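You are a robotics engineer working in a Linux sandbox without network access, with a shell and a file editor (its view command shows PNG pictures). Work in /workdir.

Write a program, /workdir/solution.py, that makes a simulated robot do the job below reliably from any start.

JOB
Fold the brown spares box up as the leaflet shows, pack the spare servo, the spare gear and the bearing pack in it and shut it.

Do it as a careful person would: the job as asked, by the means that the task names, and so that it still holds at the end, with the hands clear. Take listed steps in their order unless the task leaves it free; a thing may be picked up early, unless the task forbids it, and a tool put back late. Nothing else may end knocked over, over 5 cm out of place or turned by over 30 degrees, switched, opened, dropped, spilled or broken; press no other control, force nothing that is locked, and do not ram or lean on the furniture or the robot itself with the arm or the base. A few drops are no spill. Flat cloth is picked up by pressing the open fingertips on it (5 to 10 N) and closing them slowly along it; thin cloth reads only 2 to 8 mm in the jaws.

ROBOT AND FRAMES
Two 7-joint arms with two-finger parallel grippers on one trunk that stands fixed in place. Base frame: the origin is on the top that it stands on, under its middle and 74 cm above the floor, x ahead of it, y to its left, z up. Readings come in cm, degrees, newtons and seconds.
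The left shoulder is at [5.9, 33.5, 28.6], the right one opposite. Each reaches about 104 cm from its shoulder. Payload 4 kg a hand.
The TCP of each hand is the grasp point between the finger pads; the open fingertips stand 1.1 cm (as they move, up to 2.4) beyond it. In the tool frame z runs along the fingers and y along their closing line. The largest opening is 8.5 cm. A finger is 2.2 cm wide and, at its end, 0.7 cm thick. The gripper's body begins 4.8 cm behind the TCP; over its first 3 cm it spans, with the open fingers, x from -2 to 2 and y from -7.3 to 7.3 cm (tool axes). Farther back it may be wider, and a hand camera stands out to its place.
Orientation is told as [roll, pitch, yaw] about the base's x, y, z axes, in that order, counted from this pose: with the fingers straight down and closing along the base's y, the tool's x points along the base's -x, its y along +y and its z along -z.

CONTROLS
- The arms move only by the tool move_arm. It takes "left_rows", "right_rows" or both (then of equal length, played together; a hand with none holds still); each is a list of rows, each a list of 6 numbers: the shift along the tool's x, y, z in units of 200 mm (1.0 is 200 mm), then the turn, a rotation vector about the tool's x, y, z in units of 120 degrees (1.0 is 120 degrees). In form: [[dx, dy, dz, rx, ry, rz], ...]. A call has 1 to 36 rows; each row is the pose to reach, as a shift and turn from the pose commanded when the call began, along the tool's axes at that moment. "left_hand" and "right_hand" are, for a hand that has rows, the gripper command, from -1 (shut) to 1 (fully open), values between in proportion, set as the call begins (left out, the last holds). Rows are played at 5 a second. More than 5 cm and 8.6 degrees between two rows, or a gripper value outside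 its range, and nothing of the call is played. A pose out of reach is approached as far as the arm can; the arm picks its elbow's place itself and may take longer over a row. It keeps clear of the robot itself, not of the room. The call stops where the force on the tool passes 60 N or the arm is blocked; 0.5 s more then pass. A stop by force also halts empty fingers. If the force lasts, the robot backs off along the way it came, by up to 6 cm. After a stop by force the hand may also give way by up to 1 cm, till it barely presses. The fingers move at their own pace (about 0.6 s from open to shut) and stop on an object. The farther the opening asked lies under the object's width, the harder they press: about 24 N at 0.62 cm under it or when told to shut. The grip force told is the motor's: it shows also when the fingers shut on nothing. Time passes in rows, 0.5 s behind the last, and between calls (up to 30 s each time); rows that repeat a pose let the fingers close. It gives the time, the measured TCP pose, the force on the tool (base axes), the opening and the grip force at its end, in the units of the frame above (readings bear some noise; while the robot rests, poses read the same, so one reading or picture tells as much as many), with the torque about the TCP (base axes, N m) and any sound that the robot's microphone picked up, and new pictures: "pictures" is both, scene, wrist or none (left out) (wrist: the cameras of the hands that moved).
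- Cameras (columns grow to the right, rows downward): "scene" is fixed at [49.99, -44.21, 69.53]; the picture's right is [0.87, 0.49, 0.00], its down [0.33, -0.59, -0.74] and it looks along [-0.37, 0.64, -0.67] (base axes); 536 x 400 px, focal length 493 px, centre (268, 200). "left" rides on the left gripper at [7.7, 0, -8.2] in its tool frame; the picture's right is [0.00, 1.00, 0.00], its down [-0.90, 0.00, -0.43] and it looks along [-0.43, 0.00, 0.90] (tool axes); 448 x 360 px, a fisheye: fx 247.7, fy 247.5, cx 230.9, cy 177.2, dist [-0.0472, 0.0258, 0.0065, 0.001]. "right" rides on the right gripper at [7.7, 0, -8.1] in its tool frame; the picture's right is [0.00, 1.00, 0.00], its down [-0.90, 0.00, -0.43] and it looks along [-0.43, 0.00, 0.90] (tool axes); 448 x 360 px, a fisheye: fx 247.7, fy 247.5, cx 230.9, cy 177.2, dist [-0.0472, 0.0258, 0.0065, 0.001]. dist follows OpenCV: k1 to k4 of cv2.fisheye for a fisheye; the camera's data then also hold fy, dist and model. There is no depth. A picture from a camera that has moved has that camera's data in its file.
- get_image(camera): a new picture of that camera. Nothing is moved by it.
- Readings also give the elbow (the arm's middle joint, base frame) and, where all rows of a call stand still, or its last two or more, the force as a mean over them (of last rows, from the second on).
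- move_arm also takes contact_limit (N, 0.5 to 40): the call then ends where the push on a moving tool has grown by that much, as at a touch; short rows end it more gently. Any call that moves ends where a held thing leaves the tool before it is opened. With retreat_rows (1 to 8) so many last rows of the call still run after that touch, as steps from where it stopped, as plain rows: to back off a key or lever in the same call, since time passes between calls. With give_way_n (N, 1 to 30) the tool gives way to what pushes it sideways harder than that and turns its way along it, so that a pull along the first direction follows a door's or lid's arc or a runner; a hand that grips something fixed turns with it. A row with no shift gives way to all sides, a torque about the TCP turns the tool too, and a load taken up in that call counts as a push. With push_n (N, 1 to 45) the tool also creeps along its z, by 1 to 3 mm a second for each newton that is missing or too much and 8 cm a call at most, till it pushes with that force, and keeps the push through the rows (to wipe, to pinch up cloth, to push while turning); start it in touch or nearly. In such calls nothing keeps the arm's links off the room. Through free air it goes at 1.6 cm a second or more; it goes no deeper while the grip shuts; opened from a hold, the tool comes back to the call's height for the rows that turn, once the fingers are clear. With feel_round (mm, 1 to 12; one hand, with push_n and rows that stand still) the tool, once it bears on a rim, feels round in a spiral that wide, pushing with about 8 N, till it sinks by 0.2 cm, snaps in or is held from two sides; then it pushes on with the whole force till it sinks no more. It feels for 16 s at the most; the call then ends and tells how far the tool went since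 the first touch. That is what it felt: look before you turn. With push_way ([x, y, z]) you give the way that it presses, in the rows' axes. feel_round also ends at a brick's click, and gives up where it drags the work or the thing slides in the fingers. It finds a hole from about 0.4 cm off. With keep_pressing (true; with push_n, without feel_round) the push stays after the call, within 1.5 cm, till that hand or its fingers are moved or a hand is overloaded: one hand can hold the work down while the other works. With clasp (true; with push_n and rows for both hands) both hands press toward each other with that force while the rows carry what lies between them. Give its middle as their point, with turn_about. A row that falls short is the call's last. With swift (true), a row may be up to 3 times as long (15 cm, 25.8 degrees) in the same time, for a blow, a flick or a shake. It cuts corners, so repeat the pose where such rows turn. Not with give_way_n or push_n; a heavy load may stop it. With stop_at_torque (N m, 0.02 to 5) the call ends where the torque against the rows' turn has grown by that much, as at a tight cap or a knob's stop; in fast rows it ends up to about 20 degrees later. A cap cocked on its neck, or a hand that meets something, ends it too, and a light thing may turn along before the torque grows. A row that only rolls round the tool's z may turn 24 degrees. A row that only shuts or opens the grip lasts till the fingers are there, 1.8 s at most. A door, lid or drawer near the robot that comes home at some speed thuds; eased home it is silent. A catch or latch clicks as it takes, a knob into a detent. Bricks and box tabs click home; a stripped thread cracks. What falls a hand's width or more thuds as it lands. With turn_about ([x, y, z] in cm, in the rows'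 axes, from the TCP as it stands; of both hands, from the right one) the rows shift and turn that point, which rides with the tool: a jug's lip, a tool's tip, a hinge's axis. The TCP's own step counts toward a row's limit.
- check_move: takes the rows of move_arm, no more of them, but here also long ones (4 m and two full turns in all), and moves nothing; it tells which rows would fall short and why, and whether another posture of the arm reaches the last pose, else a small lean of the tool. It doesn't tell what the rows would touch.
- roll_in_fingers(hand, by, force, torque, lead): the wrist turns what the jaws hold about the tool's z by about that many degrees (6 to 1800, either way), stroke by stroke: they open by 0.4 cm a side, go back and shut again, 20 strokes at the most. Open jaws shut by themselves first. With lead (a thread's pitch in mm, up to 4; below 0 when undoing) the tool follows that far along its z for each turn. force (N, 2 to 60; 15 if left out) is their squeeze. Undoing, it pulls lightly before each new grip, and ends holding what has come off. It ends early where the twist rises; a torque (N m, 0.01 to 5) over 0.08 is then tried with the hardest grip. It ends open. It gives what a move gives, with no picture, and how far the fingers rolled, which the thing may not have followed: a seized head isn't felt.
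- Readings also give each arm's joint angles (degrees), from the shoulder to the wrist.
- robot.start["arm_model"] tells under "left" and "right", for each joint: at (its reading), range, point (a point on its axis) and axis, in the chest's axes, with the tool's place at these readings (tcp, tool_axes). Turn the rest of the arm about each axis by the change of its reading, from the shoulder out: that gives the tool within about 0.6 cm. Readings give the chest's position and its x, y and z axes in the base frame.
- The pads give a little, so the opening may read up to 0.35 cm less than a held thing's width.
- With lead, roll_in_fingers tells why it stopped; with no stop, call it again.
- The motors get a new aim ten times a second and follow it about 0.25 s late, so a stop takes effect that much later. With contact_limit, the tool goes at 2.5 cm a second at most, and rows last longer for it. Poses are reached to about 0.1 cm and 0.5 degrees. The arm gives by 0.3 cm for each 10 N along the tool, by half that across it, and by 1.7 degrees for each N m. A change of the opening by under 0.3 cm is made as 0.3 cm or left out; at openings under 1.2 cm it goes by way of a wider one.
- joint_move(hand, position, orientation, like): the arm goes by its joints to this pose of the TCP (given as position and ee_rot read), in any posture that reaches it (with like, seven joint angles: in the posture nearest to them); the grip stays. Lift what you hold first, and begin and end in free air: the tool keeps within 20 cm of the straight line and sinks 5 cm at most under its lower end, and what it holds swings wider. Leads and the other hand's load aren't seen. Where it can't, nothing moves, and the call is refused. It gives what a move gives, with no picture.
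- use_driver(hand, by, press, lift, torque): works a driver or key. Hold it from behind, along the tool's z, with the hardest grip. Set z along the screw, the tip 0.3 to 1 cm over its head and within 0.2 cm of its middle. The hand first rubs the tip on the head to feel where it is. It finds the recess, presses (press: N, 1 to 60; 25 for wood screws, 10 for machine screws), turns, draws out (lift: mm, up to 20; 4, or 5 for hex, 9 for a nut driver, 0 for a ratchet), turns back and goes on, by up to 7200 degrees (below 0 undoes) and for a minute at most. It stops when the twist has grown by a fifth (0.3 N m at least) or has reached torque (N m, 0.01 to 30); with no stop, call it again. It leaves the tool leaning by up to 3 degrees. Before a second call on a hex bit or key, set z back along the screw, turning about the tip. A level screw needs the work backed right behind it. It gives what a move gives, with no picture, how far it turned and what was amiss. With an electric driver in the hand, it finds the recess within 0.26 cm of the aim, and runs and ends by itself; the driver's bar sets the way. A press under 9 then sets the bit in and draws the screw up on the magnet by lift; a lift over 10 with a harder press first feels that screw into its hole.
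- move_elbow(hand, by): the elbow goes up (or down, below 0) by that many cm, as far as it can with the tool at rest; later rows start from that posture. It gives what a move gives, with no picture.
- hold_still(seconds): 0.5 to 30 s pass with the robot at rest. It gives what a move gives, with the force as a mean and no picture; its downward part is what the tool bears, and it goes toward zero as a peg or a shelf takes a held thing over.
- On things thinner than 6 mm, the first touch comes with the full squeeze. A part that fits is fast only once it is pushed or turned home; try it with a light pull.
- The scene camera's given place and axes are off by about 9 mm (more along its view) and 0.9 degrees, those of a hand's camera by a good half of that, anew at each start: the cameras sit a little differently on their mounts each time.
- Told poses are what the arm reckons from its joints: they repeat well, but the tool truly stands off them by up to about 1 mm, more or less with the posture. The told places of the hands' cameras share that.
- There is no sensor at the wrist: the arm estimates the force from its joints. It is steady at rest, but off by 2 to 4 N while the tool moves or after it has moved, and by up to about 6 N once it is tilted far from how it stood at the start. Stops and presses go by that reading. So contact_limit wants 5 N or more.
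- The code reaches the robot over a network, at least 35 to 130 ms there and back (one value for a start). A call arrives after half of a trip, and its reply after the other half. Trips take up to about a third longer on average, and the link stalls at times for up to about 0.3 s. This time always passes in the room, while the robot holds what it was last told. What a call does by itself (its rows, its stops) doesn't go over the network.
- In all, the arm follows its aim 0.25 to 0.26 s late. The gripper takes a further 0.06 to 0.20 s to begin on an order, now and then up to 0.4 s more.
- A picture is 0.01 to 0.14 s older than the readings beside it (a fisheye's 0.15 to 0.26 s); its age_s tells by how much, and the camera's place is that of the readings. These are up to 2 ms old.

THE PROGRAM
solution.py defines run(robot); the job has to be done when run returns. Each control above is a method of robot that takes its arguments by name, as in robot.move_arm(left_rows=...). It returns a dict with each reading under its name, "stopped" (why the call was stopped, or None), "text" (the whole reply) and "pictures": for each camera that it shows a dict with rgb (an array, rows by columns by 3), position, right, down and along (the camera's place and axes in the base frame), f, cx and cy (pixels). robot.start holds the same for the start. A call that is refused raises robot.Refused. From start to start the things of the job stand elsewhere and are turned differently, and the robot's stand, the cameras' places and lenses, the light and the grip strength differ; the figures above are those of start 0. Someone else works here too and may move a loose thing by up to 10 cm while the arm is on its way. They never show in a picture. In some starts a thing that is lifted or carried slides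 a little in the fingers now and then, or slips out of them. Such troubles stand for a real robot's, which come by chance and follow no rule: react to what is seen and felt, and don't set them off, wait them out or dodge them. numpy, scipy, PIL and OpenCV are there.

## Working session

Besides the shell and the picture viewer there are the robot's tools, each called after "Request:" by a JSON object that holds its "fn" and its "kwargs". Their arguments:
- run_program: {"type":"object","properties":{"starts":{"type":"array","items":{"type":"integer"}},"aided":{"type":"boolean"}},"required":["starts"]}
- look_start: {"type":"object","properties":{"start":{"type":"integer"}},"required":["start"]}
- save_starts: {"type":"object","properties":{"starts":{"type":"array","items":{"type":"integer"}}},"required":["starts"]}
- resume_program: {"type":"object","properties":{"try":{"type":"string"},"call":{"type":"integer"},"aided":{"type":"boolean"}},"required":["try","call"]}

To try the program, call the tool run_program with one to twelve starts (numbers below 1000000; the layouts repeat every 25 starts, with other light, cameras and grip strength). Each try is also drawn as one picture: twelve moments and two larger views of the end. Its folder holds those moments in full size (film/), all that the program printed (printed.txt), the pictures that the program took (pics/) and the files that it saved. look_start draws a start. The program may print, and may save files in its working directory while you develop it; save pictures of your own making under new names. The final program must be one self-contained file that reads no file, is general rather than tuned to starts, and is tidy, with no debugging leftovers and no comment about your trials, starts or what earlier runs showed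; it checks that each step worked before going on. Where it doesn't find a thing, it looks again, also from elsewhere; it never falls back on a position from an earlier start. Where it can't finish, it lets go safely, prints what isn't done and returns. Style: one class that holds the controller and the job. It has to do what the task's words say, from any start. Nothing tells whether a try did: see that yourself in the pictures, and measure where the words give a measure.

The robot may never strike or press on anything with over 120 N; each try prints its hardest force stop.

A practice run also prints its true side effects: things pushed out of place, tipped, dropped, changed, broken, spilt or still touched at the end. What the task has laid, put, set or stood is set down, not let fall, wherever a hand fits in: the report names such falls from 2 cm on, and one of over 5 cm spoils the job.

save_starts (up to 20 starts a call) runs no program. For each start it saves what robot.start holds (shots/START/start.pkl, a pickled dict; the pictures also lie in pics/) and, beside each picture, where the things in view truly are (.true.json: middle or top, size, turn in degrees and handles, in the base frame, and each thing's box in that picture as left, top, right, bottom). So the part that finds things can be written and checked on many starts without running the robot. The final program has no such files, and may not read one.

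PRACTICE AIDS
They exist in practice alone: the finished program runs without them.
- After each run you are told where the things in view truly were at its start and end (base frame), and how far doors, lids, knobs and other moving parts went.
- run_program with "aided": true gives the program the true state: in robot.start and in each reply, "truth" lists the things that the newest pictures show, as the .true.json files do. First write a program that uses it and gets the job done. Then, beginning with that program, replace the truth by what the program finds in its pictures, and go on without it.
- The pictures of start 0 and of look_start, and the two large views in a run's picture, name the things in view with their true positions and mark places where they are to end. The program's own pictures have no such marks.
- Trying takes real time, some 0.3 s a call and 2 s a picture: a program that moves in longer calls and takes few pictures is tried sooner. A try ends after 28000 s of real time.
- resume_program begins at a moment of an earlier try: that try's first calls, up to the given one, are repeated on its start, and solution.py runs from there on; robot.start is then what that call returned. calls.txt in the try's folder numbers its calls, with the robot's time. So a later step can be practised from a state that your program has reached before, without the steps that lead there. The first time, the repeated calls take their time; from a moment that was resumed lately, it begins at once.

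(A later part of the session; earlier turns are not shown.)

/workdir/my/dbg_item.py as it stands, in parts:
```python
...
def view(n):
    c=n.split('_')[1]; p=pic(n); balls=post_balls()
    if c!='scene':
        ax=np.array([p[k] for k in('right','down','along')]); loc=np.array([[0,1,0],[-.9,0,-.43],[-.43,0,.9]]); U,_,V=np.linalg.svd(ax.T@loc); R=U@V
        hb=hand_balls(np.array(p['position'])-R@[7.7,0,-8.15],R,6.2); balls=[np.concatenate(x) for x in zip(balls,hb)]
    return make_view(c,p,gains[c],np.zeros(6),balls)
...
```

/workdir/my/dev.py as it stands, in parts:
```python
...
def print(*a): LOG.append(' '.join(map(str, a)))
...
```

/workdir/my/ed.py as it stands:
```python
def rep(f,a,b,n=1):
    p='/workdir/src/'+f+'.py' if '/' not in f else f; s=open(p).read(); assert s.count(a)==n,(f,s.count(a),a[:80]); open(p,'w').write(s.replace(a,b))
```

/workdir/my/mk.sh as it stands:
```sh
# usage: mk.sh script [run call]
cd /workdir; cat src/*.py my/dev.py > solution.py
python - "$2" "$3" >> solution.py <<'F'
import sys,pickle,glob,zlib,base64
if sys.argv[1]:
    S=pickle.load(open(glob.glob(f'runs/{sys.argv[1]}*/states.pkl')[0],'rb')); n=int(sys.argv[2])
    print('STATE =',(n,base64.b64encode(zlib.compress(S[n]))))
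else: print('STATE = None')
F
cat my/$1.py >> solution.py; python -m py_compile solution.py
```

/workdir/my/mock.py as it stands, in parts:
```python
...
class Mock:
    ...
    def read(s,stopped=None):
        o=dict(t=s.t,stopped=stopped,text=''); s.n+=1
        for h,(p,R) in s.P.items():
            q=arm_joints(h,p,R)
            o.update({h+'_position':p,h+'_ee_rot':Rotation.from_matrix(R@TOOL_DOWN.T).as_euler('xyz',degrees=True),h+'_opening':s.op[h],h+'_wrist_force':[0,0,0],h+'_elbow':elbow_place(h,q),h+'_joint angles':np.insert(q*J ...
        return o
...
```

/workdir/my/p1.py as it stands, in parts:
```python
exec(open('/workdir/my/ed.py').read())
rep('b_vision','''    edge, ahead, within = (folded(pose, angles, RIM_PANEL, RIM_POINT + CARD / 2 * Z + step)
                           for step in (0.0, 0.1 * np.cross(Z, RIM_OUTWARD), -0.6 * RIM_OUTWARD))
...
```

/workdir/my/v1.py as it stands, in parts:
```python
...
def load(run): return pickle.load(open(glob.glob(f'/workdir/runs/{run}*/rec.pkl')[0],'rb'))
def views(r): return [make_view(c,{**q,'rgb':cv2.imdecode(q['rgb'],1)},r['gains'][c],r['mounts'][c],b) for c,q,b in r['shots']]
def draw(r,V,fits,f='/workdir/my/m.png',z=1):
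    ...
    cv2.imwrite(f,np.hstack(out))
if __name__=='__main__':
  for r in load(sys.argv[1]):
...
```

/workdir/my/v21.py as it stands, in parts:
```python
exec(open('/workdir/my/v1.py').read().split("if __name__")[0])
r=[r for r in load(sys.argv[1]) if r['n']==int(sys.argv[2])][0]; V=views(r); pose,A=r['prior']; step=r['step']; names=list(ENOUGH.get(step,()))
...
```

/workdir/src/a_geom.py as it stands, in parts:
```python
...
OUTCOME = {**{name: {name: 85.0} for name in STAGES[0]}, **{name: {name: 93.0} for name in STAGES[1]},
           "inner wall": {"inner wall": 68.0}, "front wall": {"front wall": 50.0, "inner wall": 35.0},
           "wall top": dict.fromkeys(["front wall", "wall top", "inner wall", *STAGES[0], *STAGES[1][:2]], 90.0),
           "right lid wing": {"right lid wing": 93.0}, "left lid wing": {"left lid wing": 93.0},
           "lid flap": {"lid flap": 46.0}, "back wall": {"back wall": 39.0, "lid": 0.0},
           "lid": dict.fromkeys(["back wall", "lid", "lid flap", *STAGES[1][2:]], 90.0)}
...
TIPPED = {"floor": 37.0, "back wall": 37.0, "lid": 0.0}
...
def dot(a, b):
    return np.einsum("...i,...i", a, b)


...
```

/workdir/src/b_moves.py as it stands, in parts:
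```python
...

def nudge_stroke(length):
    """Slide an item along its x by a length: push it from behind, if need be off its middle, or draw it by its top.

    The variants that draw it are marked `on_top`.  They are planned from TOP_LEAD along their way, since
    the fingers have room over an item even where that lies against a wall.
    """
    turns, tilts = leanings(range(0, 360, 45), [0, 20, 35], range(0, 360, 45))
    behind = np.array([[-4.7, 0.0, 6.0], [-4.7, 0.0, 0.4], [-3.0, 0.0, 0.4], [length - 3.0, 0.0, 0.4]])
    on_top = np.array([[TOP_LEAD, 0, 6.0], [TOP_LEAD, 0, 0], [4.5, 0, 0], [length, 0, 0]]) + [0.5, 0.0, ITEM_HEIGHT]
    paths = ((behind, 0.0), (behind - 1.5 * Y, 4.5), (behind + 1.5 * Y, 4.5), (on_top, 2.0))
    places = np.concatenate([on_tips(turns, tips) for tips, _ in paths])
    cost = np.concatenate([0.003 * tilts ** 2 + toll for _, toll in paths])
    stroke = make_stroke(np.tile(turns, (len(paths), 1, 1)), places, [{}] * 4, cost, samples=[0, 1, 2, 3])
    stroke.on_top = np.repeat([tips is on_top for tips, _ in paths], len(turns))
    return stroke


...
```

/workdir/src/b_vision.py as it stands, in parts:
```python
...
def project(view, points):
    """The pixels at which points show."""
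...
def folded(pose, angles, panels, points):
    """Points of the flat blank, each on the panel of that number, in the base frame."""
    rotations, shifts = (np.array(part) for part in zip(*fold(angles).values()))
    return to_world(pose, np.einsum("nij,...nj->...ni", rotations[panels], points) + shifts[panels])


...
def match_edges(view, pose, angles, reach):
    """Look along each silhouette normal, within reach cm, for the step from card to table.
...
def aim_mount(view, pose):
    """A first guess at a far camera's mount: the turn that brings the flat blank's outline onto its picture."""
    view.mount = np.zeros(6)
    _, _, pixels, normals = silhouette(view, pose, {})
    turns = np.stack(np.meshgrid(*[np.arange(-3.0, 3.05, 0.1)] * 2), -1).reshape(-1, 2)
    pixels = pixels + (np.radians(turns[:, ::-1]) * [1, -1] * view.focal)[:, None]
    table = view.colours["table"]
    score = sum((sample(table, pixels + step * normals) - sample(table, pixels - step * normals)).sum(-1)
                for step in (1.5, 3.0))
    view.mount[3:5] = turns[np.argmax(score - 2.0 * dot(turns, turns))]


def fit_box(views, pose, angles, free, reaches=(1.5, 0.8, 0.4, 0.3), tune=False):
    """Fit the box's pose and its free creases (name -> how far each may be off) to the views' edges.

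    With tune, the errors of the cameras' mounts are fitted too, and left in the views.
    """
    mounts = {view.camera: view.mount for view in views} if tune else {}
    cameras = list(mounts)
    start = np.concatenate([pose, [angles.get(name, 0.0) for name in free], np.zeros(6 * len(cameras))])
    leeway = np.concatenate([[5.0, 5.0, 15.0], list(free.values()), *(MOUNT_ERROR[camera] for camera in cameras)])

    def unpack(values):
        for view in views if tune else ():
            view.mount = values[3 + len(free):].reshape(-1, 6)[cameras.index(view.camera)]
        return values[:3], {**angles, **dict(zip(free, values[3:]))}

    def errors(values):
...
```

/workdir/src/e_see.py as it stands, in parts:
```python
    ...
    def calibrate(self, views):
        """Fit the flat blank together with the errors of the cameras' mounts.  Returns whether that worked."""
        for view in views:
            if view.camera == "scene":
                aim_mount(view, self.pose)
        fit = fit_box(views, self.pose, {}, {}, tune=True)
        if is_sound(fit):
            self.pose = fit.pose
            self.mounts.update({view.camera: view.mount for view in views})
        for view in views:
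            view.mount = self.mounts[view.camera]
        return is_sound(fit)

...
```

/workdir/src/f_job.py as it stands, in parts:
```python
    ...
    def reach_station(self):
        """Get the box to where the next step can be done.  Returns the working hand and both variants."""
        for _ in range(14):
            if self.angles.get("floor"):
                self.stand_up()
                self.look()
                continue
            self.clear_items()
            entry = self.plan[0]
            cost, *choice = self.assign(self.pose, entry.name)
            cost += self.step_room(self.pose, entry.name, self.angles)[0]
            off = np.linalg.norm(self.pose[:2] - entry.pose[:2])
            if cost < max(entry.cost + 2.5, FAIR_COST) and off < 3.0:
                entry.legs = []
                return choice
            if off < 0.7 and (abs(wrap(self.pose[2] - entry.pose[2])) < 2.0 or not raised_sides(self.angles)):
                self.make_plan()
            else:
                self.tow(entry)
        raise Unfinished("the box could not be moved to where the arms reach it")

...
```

View /workdir/my/m.png

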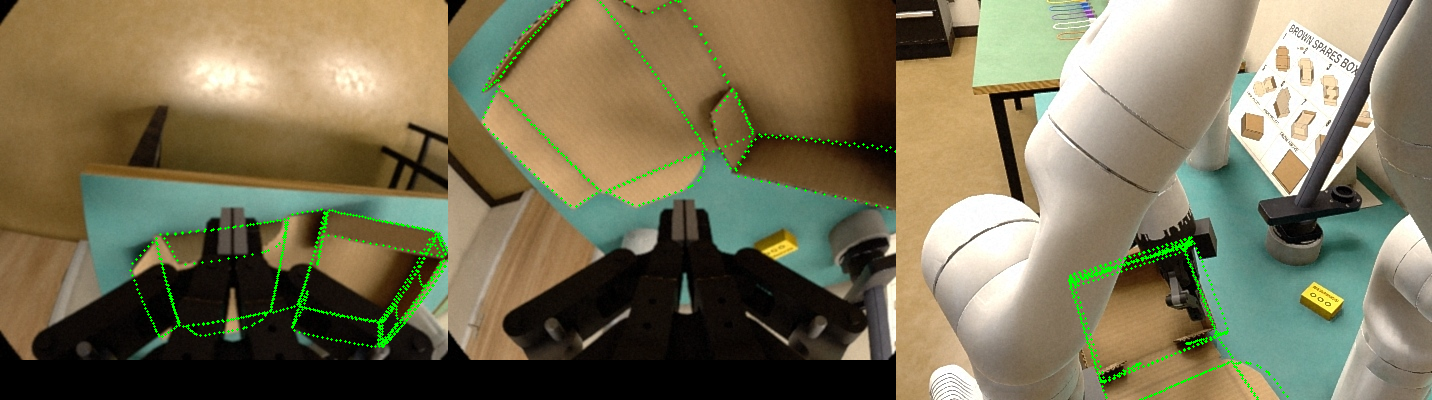

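```bash
cd /workdir; head -30 runs/132_start6012/log.txt | grep -v "posture\|hold \[\|edge\|  by" | cut -c1-190; grep -c "look took" runs/126_*/log.txt runs/132_*/log.txt | sed 's/runs.//;s/.log.txt//' | tr '\n' ' '; cat > my/v22.py <<'E'
exec(open('/workdir/my/v1.py').read().split("if __name__")[0])
np.set_printoptions(precision=2)
R=load('132_start6012')
last=None
for r in R:
    if last is None or (r['mounts']['scene']!=last).any(): print(r['n'],r['mounts'])
    last=r['mounts']['scene']
ims=[]
for r in R[:6]:
    V=views(r); draw(r,V,[(r['truth'][0],{**r['prior'][1],**r['truth'][1]})],f='my/o0.png'); im=cv2.imread('my/o0.png')[:,-536:]; cv2.putText(im,str(r['n']),(5,20),0,0.7,(0,0,255),2); ims.append(im)
cv2.imwrite('my/m.png',np.vstack([np.hstack(ims[:3]),np.hstack(ims[3:])]))
E
python my/v22.py
```

```text
plan [ 23. -25.  12.] 205s  | [32.  8. 12.] rs:2 ls:3 rfe:1 rbe:5 lfe:1 lbe:1 iw:3 fw:7 wt:7 lf:7 bw:6 rlw:5 | [ 32. -31.  -3.] llw:3 lid:5
  carry 35 bearing pack [10. 22. 90.] -> [  2.   13.8 120.5] True ([2.0, 14.0, 1.1], 0)
  tow 58 [ 23. -25.  12.] -> [ 27.1 -12.4  11.7] goal [32.  8. 12.]
  tow 75 [ 27. -12.  12.] -> [30.5  0.3 10.7] goal [32.  8. 12.]
  tow 92 [31.  0. 11.] -> [32.6  8.3  9.9] goal [32.  8. 12.]
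== 133 right side t=243
  NOTE look took 18 calls
  NOTE look took 12 calls
  look 202 [32.7  8.2 10. ] err [-0.09, 0.11, 0.11]  {'rs': (85, 84)}
== 202 left side t=386
  NOTE look took 8 calls
  NOTE look took 8 calls
  look 252 [32.9  8.2 10. ] err [0.03, 0.12, 0.83]  {'ls': (96, 82)}
== 252 right front ear t=483
  look 279 [32.7  8.3  9. ] err [-0.02, 0.15, 0.56]  {'rfe': (97, 98), 'ls': (96, 82)}
== 279 right back ear t=543
  NOTE look took 9 calls
  NOTE look took 9 calls
  look 325 [32.7  8.3  9. ] err [0.06, 0.16, 0.78]  {'rbe': (95, 94), 'ls': (96, 82)}
== 325 left front ear t=631
126_start6000:0 126_start6001:0 126_start6002:0 126_start6003:0 126_start6006:4 126_start6007:0 126_start6011:1 126_start6014:0 126_start6016:0 126_start6018:0 126_start6020:0 126_start6023:2 132_start6004:0 132_start6005:0 132_start6008:0 132_start6009:0 132_start6010:1 132_start6012:16 132_start6013:1 132_start6015:0 132_start6017:0 132_start6019:0 132_start6021:0 132_start6022:0 48 {'left': array([-0.12,  0.18, -0.14, -0.25,  0.  ,  0.24]), 'right': array([ 0.21,  0.55, -1.51, -0.08,  0.54, -0.2 ]), 'scene': array([ 0.44, -0.62,  1.15,  1.19, -0.98,  0.56])}
160 {'left': array([-0.08,  0.02, -0.08,  0.04,  0.04,  0.29]), 'right': array([-0.29,  0.37, -1.5 ,  0.08,  0.07, -0.11]), 'scene': array([0., 0., 0., 0., 0., 0.])}
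```

View /workdir/my/m.png

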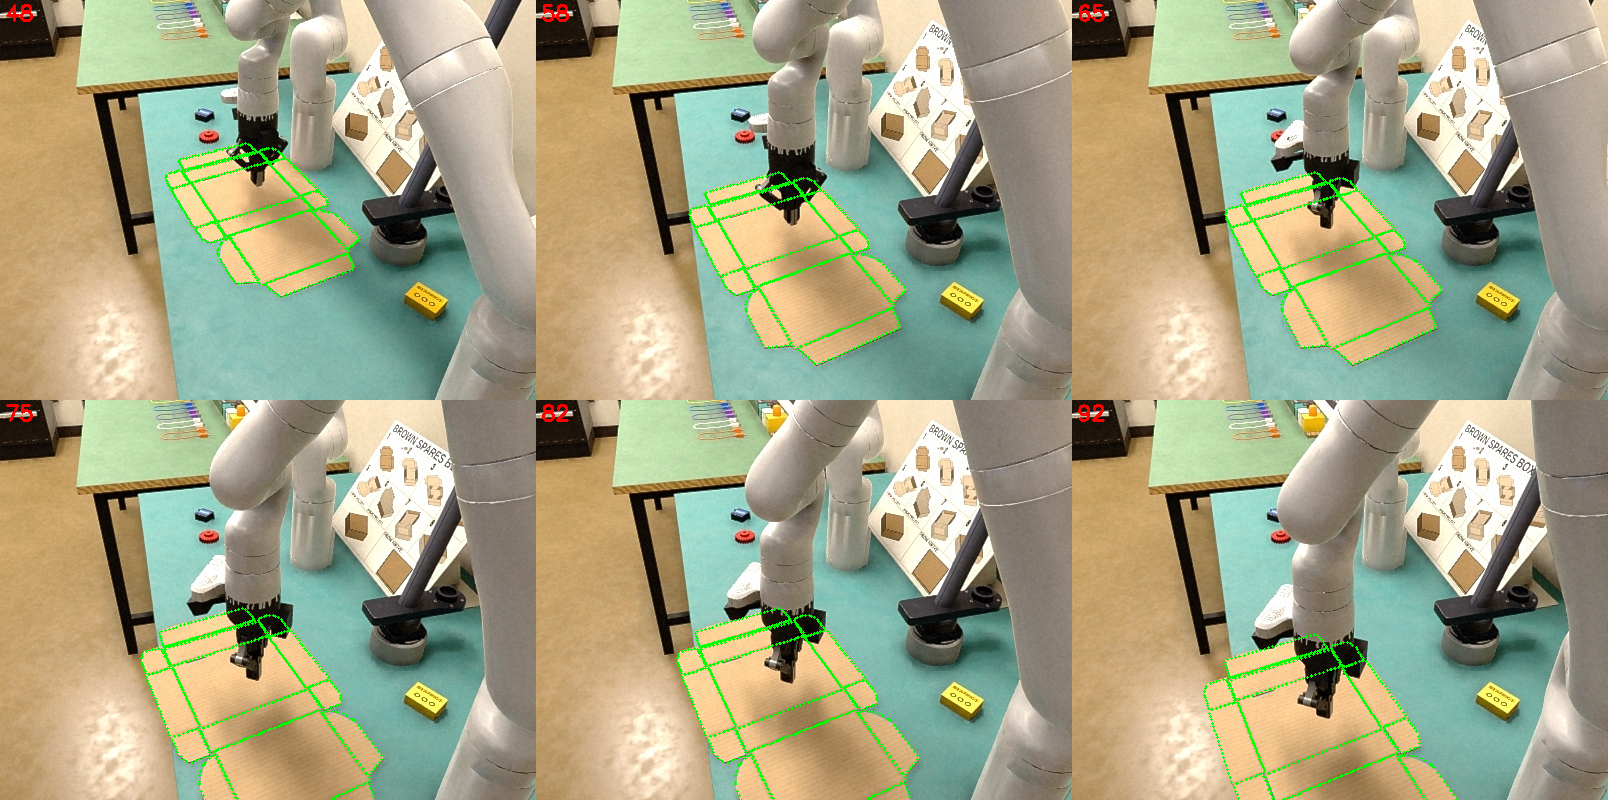

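```bash
cd /workdir; cat > my/v23.py <<'E'
exec(open('/workdir/my/v1.py').read().split("if __name__")[0])
np.set_printoptions(precision=1)
for run in sorted(glob.glob('/workdir/runs/132_*')+glob.glob('/workdir/runs/126_*')):
    R=pickle.load(open(run+'/rec.pkl','rb')); M=[]
    for r in R:
        if not M or (r['mounts']['scene']!=M[-1]).any(): M.append(r['mounts']['scene'])
    res=np.zeros((len(M),3))
    for r in R[::2]:
        if r['truth'][0] is None or r['prior'][1].get('back wall',0)>5 or r['step'] in ('back wall',): continue
        sh_=[s for s in r['shots'] if s[0]=='scene']
        if not sh_: continue
        v=views({**r,'shots':sh_})[0]; A={**r['prior'][1],**OUTCOME.get(r['step'],{}),**r['truth'][1]}
        for k,m in enumerate(M):
            v.mount=m; (pn,pt,px,nr),miss=match_edges(v,r['truth'][0],A,1.5)
            if len(pn): e=((project(v,folded(r['truth'][0],A,pn,pt))-px)*nr).sum(-1); res[k]+=[len(pn),np.abs(e).sum(),len(miss)]
    print(run[-4:],' | '.join(f"{m} n{a[0]:.0f} e{a[1]/max(a[0],1):.2f} miss{a[2]:.0f}" for m,a in zip(M,res)),flush=True)
E
python my/v23.py
```

```text
6000 [ 0.2 -0.6  1.3 -0.7 -0.2  0.1] n1630 e0.57 miss0 | [ 0.2 -1.   1.  -0.5 -0.2  0.1] n1643 e0.63 miss0
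6001 [ 0.1  0.  -1.8 -0.4  0.9  0.6] n1296 e0.69 miss8
6002 [-0.7 -0.  -0.7 -0.3 -0.7 -0.1] n1173 e0.77 miss2 | [ 0.1 -0.1  0.1 -0.2 -0.5 -0.1] n1164 e0.72 miss3
6003 [-0.3 -1.3 -0.6  0.2  0.2  1.1] n1462 e0.50 miss5 | [-0.1 -0.1 -0.2 -0.2  0.5  0.2] n1440 e1.57 miss21
6006 [ 0.1 -0.   0.1 -0.   0.2 -0.2] n661 e0.64 miss0
6007 [ 0.1  0.8  0.3 -0.5  0.8  0. ] n1537 e0.62 miss0 | [ 0.   0.2 -0.  -0.2  0.8  0.2] n1531 e0.56 miss0
6011 [-0.6  0.5  1.   0.2  0.1  0.4] n1115 e0.50 miss0 | [-0.5  0.3  1.1  0.2  0.1  0.2] n1130 e0.47 miss0
6014 [ 0.1  0.1 -0.3  1.  -0.1  0.3] n1717 e0.62 miss1 | [ 0.1  0.1 -0.2  0.9 -0.1  0.4] n1718 e0.59 miss1
6016 [ 0.4 -0.2  0.1 -0.5  0.2  0.6] n2000 e0.56 miss0
6018 [ 0.2  0.2  0.1  0.1  0.3 -0.1] n1467 e0.50 miss0 | [ 0.1  0.2  0.   0.1  0.2 -0.1] n1464 e0.52 miss0
6020 [-0.1  0.   0.9  1.   0.3  0.2] n1328 e0.74 miss0 | [-0.1  0.1  0.5  1.   0.4  0.1] n1335 e0.54 miss0
6023 [-0.5 -0.2  0.4 -1.  -0.6 -0.6] n733 e0.68 miss2 | [-0.1 -0.2  0.3 -1.  -0.4 -0.4] n720 e0.49 miss2
6004 [ 0.2  0.2 -0.  -0.6 -0.2  0.3] n1746 e0.30 miss10 | [ 0.1 -0.1  0.  -0.6 -0.2  0.2] n1756 e0.37 miss11
6005 [ 0.7 -0.2  0.4 -0.2  0.5 -0.3] n1512 e0.51 miss0 | [ 0.2  0.1  0.5 -0.3  0.1 -0.2] n1515 e0.53 miss0
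6008 [ 0.2  0.2 -0.1 -0.3 -0.3  0.2] n1100 e0.54 miss1 | [ 0.1 -0.   0.1 -0.2 -0.3  0.2] n1094 e0.52 miss1
6009 [ 0.   0.9 -0.8  0.1  0.5 -0.5] n1895 e0.46 miss1 | [ 0.   0.7 -0.7  0.2  0.5 -0.2] n1887 e0.40 miss1
6010 [-1.7  0.3 -0.4  0.2  0.2 -0.1] n1658 e0.64 miss41 | [-0.9  0.2 -0.6  0.2  0.6 -0.2] n1662 e0.46 miss33
6012 [ 0.4 -0.6  1.1  1.2 -1.   0.6] n1049 e0.72 miss0 | [0. 0. 0. 0. 0. 0.] n576 e5.68 miss216
6013 [ 0.9  0.4 -0.6 -0.7  0.6 -0.1] n1509 e0.83 miss0 | [ 0.3 -0.2 -0.7 -0.4  0.2  0. ] n1505 e0.72 miss0
6015 [-0.7  0.1 -0.8  0.  -0.3  0.6] n1840 e0.72 miss0 | [-0.3  0.1 -0.7 -0.  -0.2  0.6] n1839 e0.53 miss0
6017 [-0.1  0.2 -0.  -0.1  0.3 -0.4] n1955 e0.43 miss0 | [-0.1  0.  -0.1 -0.   0.3 -0.3] n1961 e0.40 miss0
6019 [ 0.6 -0.3  1.  -1.   0.3 -0.9] n1337 e0.57 miss9 | [ 0.1 -0.9  0.8 -0.8  0.2 -0.3] n1335 e0.59 miss8
6021 [ 0.   0.3  1.   0.1  0.4 -0.1] n1952 e0.56 miss11 | [-0.   0.1  1.4  0.2  0.4  0.1] n1945 e0.53 miss11
6022 [ 0.9  0.2  0.  -0.2  1.1  0.6] n2001 e0.53 miss2 | [ 0.1  0.3  0.1 -0.1  0.6  0.6] n2003 e0.46 miss1
```

```bash
cd /workdir; python - <<'E'
exec(open('/workdir/my/ed.py').read())
rep('b_vision','''    """A first guess at a far camera's mount: the turn that brings the flat blank's outline onto its picture."""
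    view.mount = np.zeros(6)
''','''    """A first guess at a far camera's mount: add the turn that brings the flat blank's outline onto its picture."""
''')
rep('b_vision','''    view.mount[3:5] = turns[np.argmax(score - 2.0 * dot(turns, turns))]
''','''    view.mount = view.mount + [0.0, 0.0, 0.0, *turns[np.argmax(score - 2.0 * dot(turns, turns))], 0.0]
''')
rep('b_vision','reaches=(1.5, 0.8, 0.4, 0.3), tune=False):','reaches=(1.5, 0.8, 0.4, 0.3), known=None):')
rep('b_vision','''    With tune, the errors of the cameras' mounts are fitted too, and left in the views.
''','''    Given the errors of the cameras' mounts as far as they are known, these are fitted too, and left in the views.
''')
rep('b_vision','for view in views} if tune else {}','for view in views} if known else {}')
rep('b_vision','np.zeros(6 * len(cameras))])','*(known[camera] for camera in cameras)])')
rep('b_vision','for view in views if tune else ():','for view in views if known else ():')
rep('e_see','{}, {}, tune=True)','{}, {}, known=self.mounts)')
rep('e_see','''        if self.angles.get("floor"):
            guesses = [{**guess, "floor": slope} for slope in (0.0, self.angles["floor"]) for guess in guesses]
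''','''        slopes = [0.0, self.angles["floor"]] if is_tipped(self.angles) else [0.0]
        guesses = [{**guess, "floor": slope} for slope in slopes for guess in guesses]
''')
rep('f_job','if self.angles.get("floor"):','if is_tipped(self.angles):')
rep('b_moves','''def nudge_stroke(''','''def is_tipped(angles):
    """Whether the box lies tipped back on its lid."""
    return angles.get("floor", 0.0) > TIPPED["floor"] / 2


def nudge_stroke(''')
E
grep -n "tune\|\"floor\"" src/*.py my/mock.py my/dev.py | cut -c1-170; awk 'length>120' src/*.py; sed -n 1,80p my/mock.py
```

```text
src/a_geom.py:73:        "floor": (None, (0, 7.65), -Y, _mirrored([(9.65, -7.65), (9.65, 7.65)])),
src/a_geom.py:74:        "front wall": ("floor", (0, -7.65), -Y, _mirrored([(9.8, -12.46), (9.8, -7.65)])),
src/a_geom.py:77:        "back wall": ("floor", (0, 7.65), Y, _mirrored([(9.8, 7.65), (9.8, 12.47)])),
src/a_geom.py:83:                ("side", "floor", (9.65, 0), s * X, [(9.65, -7.33), (14.45, -7.33), (14.45, 7.33), (9.65, 7.33)]),
src/a_geom.py:111:TIPPED = {"floor": 37.0, "back wall": 37.0, "lid": 0.0}
src/b_moves.py:51:    rise = states[0].get("floor", 0.0)
src/b_moves.py:55:        lead = [{**states[0], "floor": max(rise - slope, 0.0)} for slope in slopes]
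src/b_moves.py:279:    return angles.get("floor", 0.0) > TIPPED["floor"] / 2
src/b_moves.py:314:    slopes = angles["floor"] * np.array([1.0, *np.linspace(1.0, 0.02, 7)])
src/b_moves.py:315:    states = [{**angles, "floor": slope} for slope in slopes]
src/b_moves.py:318:    ways = [np.array([on_panel(state, "floor", x, y, 2.8) for state in states]) for x in (-9.7, 9.7) for y in (-2, 2)]
src/b_vision.py:397:        soft = [name for name in ("floor", "back wall") if 0.0 < guess.get(name, 0.0) < 70.0]
src/e_see.py:151:        slopes = [0.0, self.angles["floor"]] if is_tipped(self.angles) else [0.0]
src/e_see.py:152:        guesses = [{**guess, "floor": slope} for slope in slopes for guess in guesses]
import pickle,time,sys,glob,traceback
exec(compile(''.join(open(f).read() for f in sorted(glob.glob('src/*.py'))),'solution.py','exec'))
np.set_printoptions(suppress=True,linewidth=200,precision=0)
ITEM_OK=1; W=pickle.load(open('my/world.pkl','rb'))
class Mock:
    class Refused(Exception): pass
    def __init__(s,n):
        s.start=pickle.load(open(f'shots/{n}/start.pkl','rb')); s.P={}; s.op={h:8.5 for h in HANDS}; s.t=0; s.n=0; s.width=0.29; s.minroom=99
        for h in HANDS:
            d=(np.array(s.start[h+'_position'])-SHOULDER[h])*[1,1,0]; p=SHOULDER[h]*[1,1,0]+np.clip(np.linalg.norm(d),32,40)*unit(d)+44*Z
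            s.P[h]=(p,tool_turn(azimuth_of(d)))
        s.start=s.read()
    def read(s,stopped=None):
        o=dict(t=s.t,stopped=stopped,text=''); s.n+=1
        for h,(p,R) in s.P.items():
            q=arm_joints(h,p,R)
            o.update({h+'_position':p,h+'_ee_rot':Rotation.from_matrix(R@TOOL_DOWN.T).as_euler('xyz',degrees=True),h+'_opening':s.op[h],h+'_wrist_force':[0,0,0],h+'_elbow':elbow_place(h,q),h+'_joint angles':np.insert(q*JOINT_SIGN[h],2,0)})
        return o
    def hold_still(s,seconds): s.t+=seconds; return s.read()
    def move_arm(s,**k):
        h='left' if 'left_rows' in k else 'right'; rows=np.array(k[h+'_rows']); p,R=s.P[h]; assert 1<=len(rows)<=36
        d=np.diff(np.vstack([np.zeros(6),rows]),axis=0); assert np.linalg.norm(d[:,:3],axis=1).max()*20<=5.0
        rot=Rotation.from_rotvec(np.vstack([np.zeros(3),rows[:,3:]*120]),degrees=True); assert np.degrees((rot[:-1].inv()*rot[1:]).magnitude().max())<8.6
        if h+'_hand' in k: s.op[h]=max((k[h+'_hand']+1)*4.25,s.width)
        st=None
        if k.get('contact_limit',99)<6: rows=rows[:max(1,len(rows)*8//18)]; st='as was asked'
        P=p+20*rows[:,:3]@R.T; RR=R@rot[1:len(rows)+1].as_matrix(); q=arm_joints(h,P,RR); B=arm_balls(h,P,RR,s.op[h])
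        o=OTHER[h]; g=ball_gap(B,arm_balls(o,*s.P[o],s.op[o])).min(); j=joint_room(q).min(); r=s.b.room_gap(B).min()
        if j<-1.5 or g<0.5 or r<0.3: print('   WARN',s.where,h,'joint',round(j),np.minimum(q-JOINT_LOW,JOINT_HIGH-q).min(0).argmin(),'gap',round(g,1),'room',round(r,1),[f.name for f in traceback.extract_stack()[-6:-1]])
        s.P[h]=(P[-1],RR[-1]); s.t+=0.2*len(rows)+0.6; return s.read(st)
class B(BoxPacker):
    def survey(s):
        w=s.w; s.table=w['table']; s.room=room_distances(w['leaflet'],w['walls']); s.pose=w['pose']; s.items={k:v.copy() for k,v in w['items'].items() if np.isfinite(v).all()}; s.items['spare gear'][2]=0
    def shoot(s,c=CAMERAS): s.robot.t+=0.5; return [0]
    def views_of(s,x): return x
    def calibrate(s,v): s.robot.ncal=len(v)
    def see_item(s,*a,**k): return True
    def look(s,step=None,likely=True,shots=None): s.angles={**s.angles,**OUTCOME.get(step,{}),'floor':0.0}; return True
    def fold_next(s,a): s.robot.where=s.plan[0].name; return super().fold_next(a)
    def stand_up(s):
        st=righting_stroke(s.angles); c=np.array([s.reach_costs(h,s.pose,st)[0] for h in HANDS]); s.log+=f' [up {c.min(1).round(1).tolist()} n={np.isfinite(c).sum()}]'; s.robot.where='up'; super().stand_up()
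    def make_plan(s):
        super().make_plan(); last=None; o=''
        for p in s.plan:
            if last is None or (p.pose!=last).any(): o+=' |'
            last=p.pose; o+=' '+''.join(w[0] for w in p.name.split())+f':{p.cost:.0f}'
        s.log+=o
    def park(s,*a): s.parks+=1; super().park(*a)
    def tow(s,g): s.tows+=1; s.robot.where='tow'; super().tow(g)
    def route(s,hand,start,goal,opening):
        load=s.loads[hand]
        t=time.time(); r=super().route(hand,start,goal,opening)
        if r is not None and time.time()-t>2: print('   slow route',round(time.time()-t),len(r))
        if r is None:
            o=''
            for q in (start,goal):
                p,R=arm_pose(hand,q); Bl=arm_balls(hand,p,R,opening)
                o+=f' | p{p} q{q} room {s.room_gap(Bl):.1f} loose {s.loose_gap(Bl,load):.1f} other {ball_gap(Bl,s.standing_balls(OTHER[hand])):.1f}'
            print('   NOROUTE',s.robot.where,hand,load,o,'other at',s.position[OTHER[hand]],[f.name for f in traceback.extract_stack()[-6:-1]],f'{time.time()-t:.0f}s')
            pickle.dump((hand,start,goal,opening,load,s.pose,s.angles,s.items,s.reading,s.w),open(f'my/route_{n}_{s.robot.n}.pkl','wb'))
        return r
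    def choose_grasp(s,name,*a):
        c=super().choose_grasp(name,*a); s.c=c
        if c: s.robot.width=s.grasps[name].widths[c[1]]
        return c
    def carry(s,name,*a):
        s.robot.where=name; p=s.items[name]; r=super().carry(name,*a); s.robot.width=0.29
        if r: s.items[name]=s.c[2]
        s.log+=f' {name.split()[1]}{p[:2]}->'+(f'{s.c[0][0]}{s.c[2][:2]}' if r else 'NONE'); return r
for n in map(int,sys.argv[1:]):
    m=Mock(n); b=B(m); m.b=b; m.where=''; m.ncal=0; b.w=W[n]; b.parks=b.tows=0; b.log=''; t0=time.time()
    try: b.do_job(); r='ok'
    except Unfinished as e: r=f'FAIL {m.where}: {e} {[f.name for f in traceback.extract_tb(e.__traceback__)[2:]]}'
    print(n,r,f't={m.t:.0f} calls={m.n} cpu={time.time()-t0:.0f} parks={b.parks} tows={b.tows} cal={m.ncal}',b.log,flush=True)
```

```bash
cd /workdir; grep "== .*back wall" runs/132_start6008/log.txt runs/132_start6019/log.txt; n=$(grep "== .*back wall" runs/132_start6008/log.txt | awk '{print $2}'); sh my/mk.sh jv 132_start6008 $n; echo $n
```

```text
runs/132_start6008/log.txt:== 477 back wall t=824
runs/132_start6019/log.txt:== 505 back wall t=888
477
```

Request:
{"fn": "resume_program", "kwargs": {"try": "132_start6008", "call": 477, "aided": true}}

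```text
start 6008: the program ran to its end; ended at 1386 s after 300 calls; force stops 0; side effects: none; picture: runs/133_start6008/film.png
truly, at the start (base frame, cm): brown spares box middle [25.0, 13.7, 0.2], turned 1.0 degrees; spare servo middle [29.3, -24.5, 1.0], turned -69.0 degrees; brown spares box inside top [25.0, 13.9, 0.3], turned 1.0 degrees; spare gear middle [24.6, -12.7, 1.0], turned 172.0 degrees; bearing pack middle [21.1, 67.6, 1.1], turned -98.0 degrees; brown spares box right front ear middle [37.3, 3.8, 0.2], turned to -0.0 degrees (shut 90.0, open 0.0); brown spares box inner wall middle [25.4, -1.8, 0.2], turned to 0.0 degrees (shut 90.0, open 0.0); brown spares box wall top middle [25.3, 0.9, 0.2], turned to -0.0 degrees (shut 90.0, open 0.0); brown spares box front wall middle [25.2, 3.6, 0.2], turned to -0.0 degrees (shut 90.0, open 0.0); brown spares box right lid wing middle [35.5, 33.9, 0.2], turned to 0.0 degrees (shut 90.0, open 0.0); brown spares box right side middle [37.0, 14.0, 0.2], turned to 0.0 degrees (shut 90.0, open 0.0); brown spares box lid flap middle [24.3, 42.4, 0.2], turned to 0.0 degrees (shut 90.0, open 0.0); brown spares box right back ear middle [36.8, 24.0, 0.2], turned to 0.0 degrees (shut 90.0, open 0.0); brown spares box lid middle [24.5, 33.3, 0.2], turned to 0.0 degrees (shut 90.0, open 0.0); brown spares box left front ear middle [13.2, 3.2, 0.2], turned to -0.0 degrees (shut 90.0, open 0.0); brown spares box back wall middle [24.7, 23.8, 0.2], turned to -0.0 degrees (shut 90.0, open 0.0)
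truly, at the end (base frame, cm): brown spares box inside top [34.4, -26.4, 0.3], turned 1.0 degrees
truly, parts that move: brown spares box right front ear turns from 90 (shut) to 0 (open) degrees: -0 at the start, -21.2 to 162.3 on the way, 89.6 at the end; brown spares box inner wall turns from 90 (shut) to 0 (open) degrees: 0 at the start, 0 to 125.2 on the way, 94.3 at the end; brown spares box wall top turns from 90 (shut) to 0 (open) degrees: -0 at the start, -2 to 90.5 on the way, 86 at the end; brown spares box front wall turns from 90 (shut) to 0 (open) degrees: -0 at the start, -0.8 to 91.4 on the way, 89.5 at the end; brown spares box right lid wing turns from 90 (shut) to 0 (open) degrees: 0 at the start, 0 to 162.4 on the way, 96.4 at the end; brown spares box right side turns from 90 (shut) to 0 (open) degrees: 0 at the start, 0 to 143.7 on the way, 89.7 at the end; brown spares box lid flap turns from 90 (shut) to 0 (open) degrees: 0 at the start, 0 to 94.6 on the way, 83.6 at the end; brown spares box right back ear turns from 90 (shut) to 0 (open) degrees: 0 at the start, -21.2 to 156.2 on the way, 89.4 at the end
FINISHED
```

```bash
cd /workdir; cut -c1-200 runs/133_*/log.txt | grep -v "posture\|hold \[\|  by"; sh my/mk.sh jv 132_start6019 505
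```

```text
== 477 back wall t=824
  look 33 [34.3  4.7 -1. ] err [0.19, -0.03, 0.2]  {'lid': (1, 3), 'bw': (40, 39)}
  NOTE close ['right', 'right', 'scene']
  look 45 [34.3  4.7 -1. ] err [0.14, -0.08, 0.02]  {'lid': (10, 3), 'bw': (34, 39)}
== 522 right lid wing t=915
  edge True -0.35 lag 0.98 z 0.15 F 12.9 0.6 
  look 85 [34.4  6.6  0. ] err [0.16, -1.6, -0.35] 37 {'rlw': (100, 97)}
  NOTE close ['right', 'right', 'scene']
  look 102 [34.4  6.6  0. ] err [0.16, -1.69, -0.52] 37 {'rlw': (114, 97)}
== 579 left lid wing t=1020
  stand up 102 115 peak 3
  look 119 [34.4  5.   0. ] err [0.14, -0.2, -0.99]  {'rlw': (114, 97)}
  look 125 [34.4  5.   0. ] err [0.29, -0.09, -0.7]  {'rlw': (114, 97)}
  tow 135 [35.  5. -1.] -> [ 34.1 -26.3   1.6] goal [ 34. -27.   1.]
  edge True 0.04 lag 0.92 z 0.1 F 16.0 7.5 
  look 175 [ 34.1 -24.7   1. ] err [0.11, -1.6, 0.05] 38 {'llw': (99, 96), 'rlw': (114, 97)}
  NOTE close ['right', 'right', 'scene']
  look 188 [ 34.1 -24.7   1. ] err [0.22, -1.63, 0.21] 38 {'llw': (97, 96), 'rlw': (114, 97)}
  stand up 188 196 peak 3
== 677 pack spare servo
  carry 223 spare servo [ 10. -14. 300.] -> [ 29.7 -28.  328.3] True ([29.9, -27.9, 1.3], 0)
== 700 pack spare gear
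  carry 242 spare gear [ -2. -14.   0.] -> [ 34.7 -23.    0. ] True ([34.4, -23.3, 1.3], 0)
== 719 pack bearing pack
  carry 263 bearing pack [21. 68. 81.] -> [ 39.1 -27.4 329.9] True ([39.3, -27.7, 1.4], 0)
== 740 lid t=1296
  look 295 [ 34.4 -26.5   1. ] err [0.11, -0.07, 0.71]  {'lid': (86, 95), 'bw': (89, 88), 'rlw': (114, 96)}
FINISHED
t=1386 calls=300 real=276
```

Request:
{"fn": "resume_program", "kwargs": {"try": "132_start6019", "call": 505, "aided": true}}

```text
start 6019: the program ran to its end; ended at 1432 s after 301 calls; force stops 0; side effects: none; picture: runs/134_start6019/film.png
truly, at the start (base frame, cm): brown spares box middle [12.1, 14.6, 0.2], turned -4.0 degrees; spare servo middle [23.1, -25.3, 1.0], turned -91.0 degrees; brown spares box inside top [12.1, 14.8, 0.3], turned -4.0 degrees; spare gear middle [16.0, -18.2, 1.0], turned 5.0 degrees; bearing pack middle [30.1, 54.3, 1.1], turned -180.0 degrees; brown spares box right front ear middle [23.5, 3.6, 0.2], turned to -0.0 degrees (shut 90.0, open 0.0); brown spares box right side middle [24.1, 13.8, 0.2], turned to 0.0 degrees (shut 90.0, open 0.0); brown spares box right lid wing middle [24.4, 33.8, 0.2], turned to 0.0 degrees (shut 90.0, open 0.0); brown spares box wall top middle [11.3, 1.8, 0.2], turned to -0.0 degrees (shut 90.0, open 0.0); brown spares box inner wall middle [11.1, -0.9, 0.2], turned to 0.0 degrees (shut 90.0, open 0.0); brown spares box front wall middle [11.5, 4.5, 0.2], turned to -0.0 degrees (shut 90.0, open 0.0); brown spares box right back ear middle [24.8, 23.8, 0.2], turned to 0.0 degrees (shut 90.0, open 0.0); brown spares box lid flap middle [13.9, 43.3, 0.2], turned to 0.0 degrees (shut 90.0, open 0.0)
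truly, at the end (base frame, cm): 
truly, parts that move: brown spares box right front ear turns from 90 (shut) to 0 (open) degrees: -0 at the start, -18.3 to 161.2 on the way, 89.6 at the end; brown spares box right side turns from 90 (shut) to 0 (open) degrees: 0 at the start, 0 to 142.6 on the way, 89.7 at the end; brown spares box right lid wing turns from 90 (shut) to 0 (open) degrees: 0 at the start, 0 to 162.1 on the way, 96.3 at the end; brown spares box wall top turns from 90 (shut) to 0 (open) degrees: -0 at the start, -0.6 to 92.3 on the way, 87.1 at the end; brown spares box inner wall turns from 90 (shut) to 0 (open) degrees: 0 at the start, 0 to 125.3 on the way, 93.4 at the end; brown spares box front wall turns from 90 (shut) to 0 (open) degrees: -0 at the start, -0.7 to 91.2 on the way, 89.5 at the end; brown spares box right back ear turns from 90 (shut) to 0 (open) degrees: 0 at the start, -18.2 to 157.7 on the way, 89.4 at the end; brown spares box lid flap turns from 90 (shut) to 0 (open) degrees: 0 at the start, 0 to 96.1 on the way, 83.2 at the end
FINISHED
```

```bash
cd /workdir; cut -c1-200 runs/134_*/log.txt | grep -v "posture\|hold \[\|  by"
```

```text
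== 505 back wall t=888
  look 31 [ 27.3 -14.   -3. ] err [0.15, 0.09, -0.16]  {'lid': (8, 0), 'bw': (33, 39)}
  NOTE close ['right', 'right', 'scene']
  look 42 [ 27.3 -14.   -3. ] err [0.16, 0.23, 0.15]  {'lid': (9, 0), 'bw': (33, 39)}
== 547 right lid wing t=975
  look 51 [ 27.3 -14.   -3. ] err [0.15, 0.25, -1.01]  {}
  edge True -0.41 lag 0.94 z 0.02 F 11.0 1.4 
  look 80 [ 27.4 -12.3  -3. ] err [-0.01, -1.57, -0.32] 37 {'rlw': (106, 97)}
  NOTE close ['right', 'right', 'scene']
  look 97 [ 27.4 -12.3  -3. ] err [-0.02, -1.6, -0.42] 37 {'rlw': (114, 97)}
== 602 left lid wing t=1075
  stand up 97 106 peak 2
  edge True -0.25 lag 0.63 z 0.05 F 13.2 5.2 
  look 150 [ 27.6 -12.3  -4. ] err [0.04, -1.57, 0.79] 37 {'rlw': (114, 97), 'llw': (99, 96)}
  NOTE close ['left', 'left', 'scene']
  look 167 [ 27.6 -12.3  -4. ] err [0.11, -1.49, 0.48] 37 {'rlw': (114, 97), 'llw': (96, 96)}
  stand up 167 180 peak 4
== 689 pack spare servo
  carry 207 spare servo [  2. -14.  61.] -> [ 22.8 -15.2 150.5] True ([23.0, -15.1, 1.3], 0)
== 712 pack spare gear
  carry 237 spare gear [-10. -38.   0.] -> [ 27.7 -10.8   0. ] True ([27.8, -10.7, 1.3], 0)
== 742 pack bearing pack
  carry 265 bearing pack [30. 54. -3.] -> [ 32.3 -15.6 330. ] True ([32.2, -15.6, 1.4], 0)
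== 770 lid t=1344
  look 297 [ 27.6 -14.1  -3. ] err [0.16, -0.17, -0.0]  {'lid': (90, 95), 'rlw': (114, 96), 'bw': (87, 88)}
FINISHED
t=1432 calls=301 real=261
```

```bash
cd /workdir && ls src my | head -100 && wc -l src/*.py && awk 'length>120' src/*.py | wc -l
```

```text
my:
after.txt
before.txt
blobs.pkl
cal.pkl
dbg_item.py
dev.py
e1.py
e10.py
e11.py
e12.py
e13.py
e14.py
e15.py
e16.py
e17.py
e18.py
e19.py
e2.py
e20.py
e21.py
e22.py
e23.py
e24.py
e25.py
e26.py
e27.py
e28.py
e29.py
e3.py
e30.py
e31.py
e32.py
e33.py
e34.py
e35.py
e36.py
e37.py
e38.py
e4.py
e5.py
e6.py
e7.py
e8.py
e9.py
ed.py
ev_plain.py
fin.py
g1.py
gains.txt
hands.png
jc.py
jt.py
jv.py
last.sh
lay.py
leafA.png
leafB.png
lg.sh
lib0.py
m.png
m2.png
mk.sh
mock.py
mock_a.txt
mock_b.txt
mont.py
o0.png
o1.png
o1.txt
o2.png
o2.txt
off.py
orthoall.png
p1.py
p2.py
p3.py
route_23_70.pkl
s10.py
scenes.png
scenes2.png
solution_110.py
solution_119.py
src_081
src_093
src_105
src_110
src_116
src_119
src_122
src_126
src_old
t1.py
t2.py
t3.py
t4.py
t5.py
t6.py
t7.py
t8.py
   323 src/a_geom.py
   346 src/b_moves.py
   483 src/b_vision.py
   324 src/c_ctrl.py
   183 src/d_plan.py
   164 src/e_see.py
   479 src/f_job.py
    26 src/g_end.py
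  2328 total
0
```

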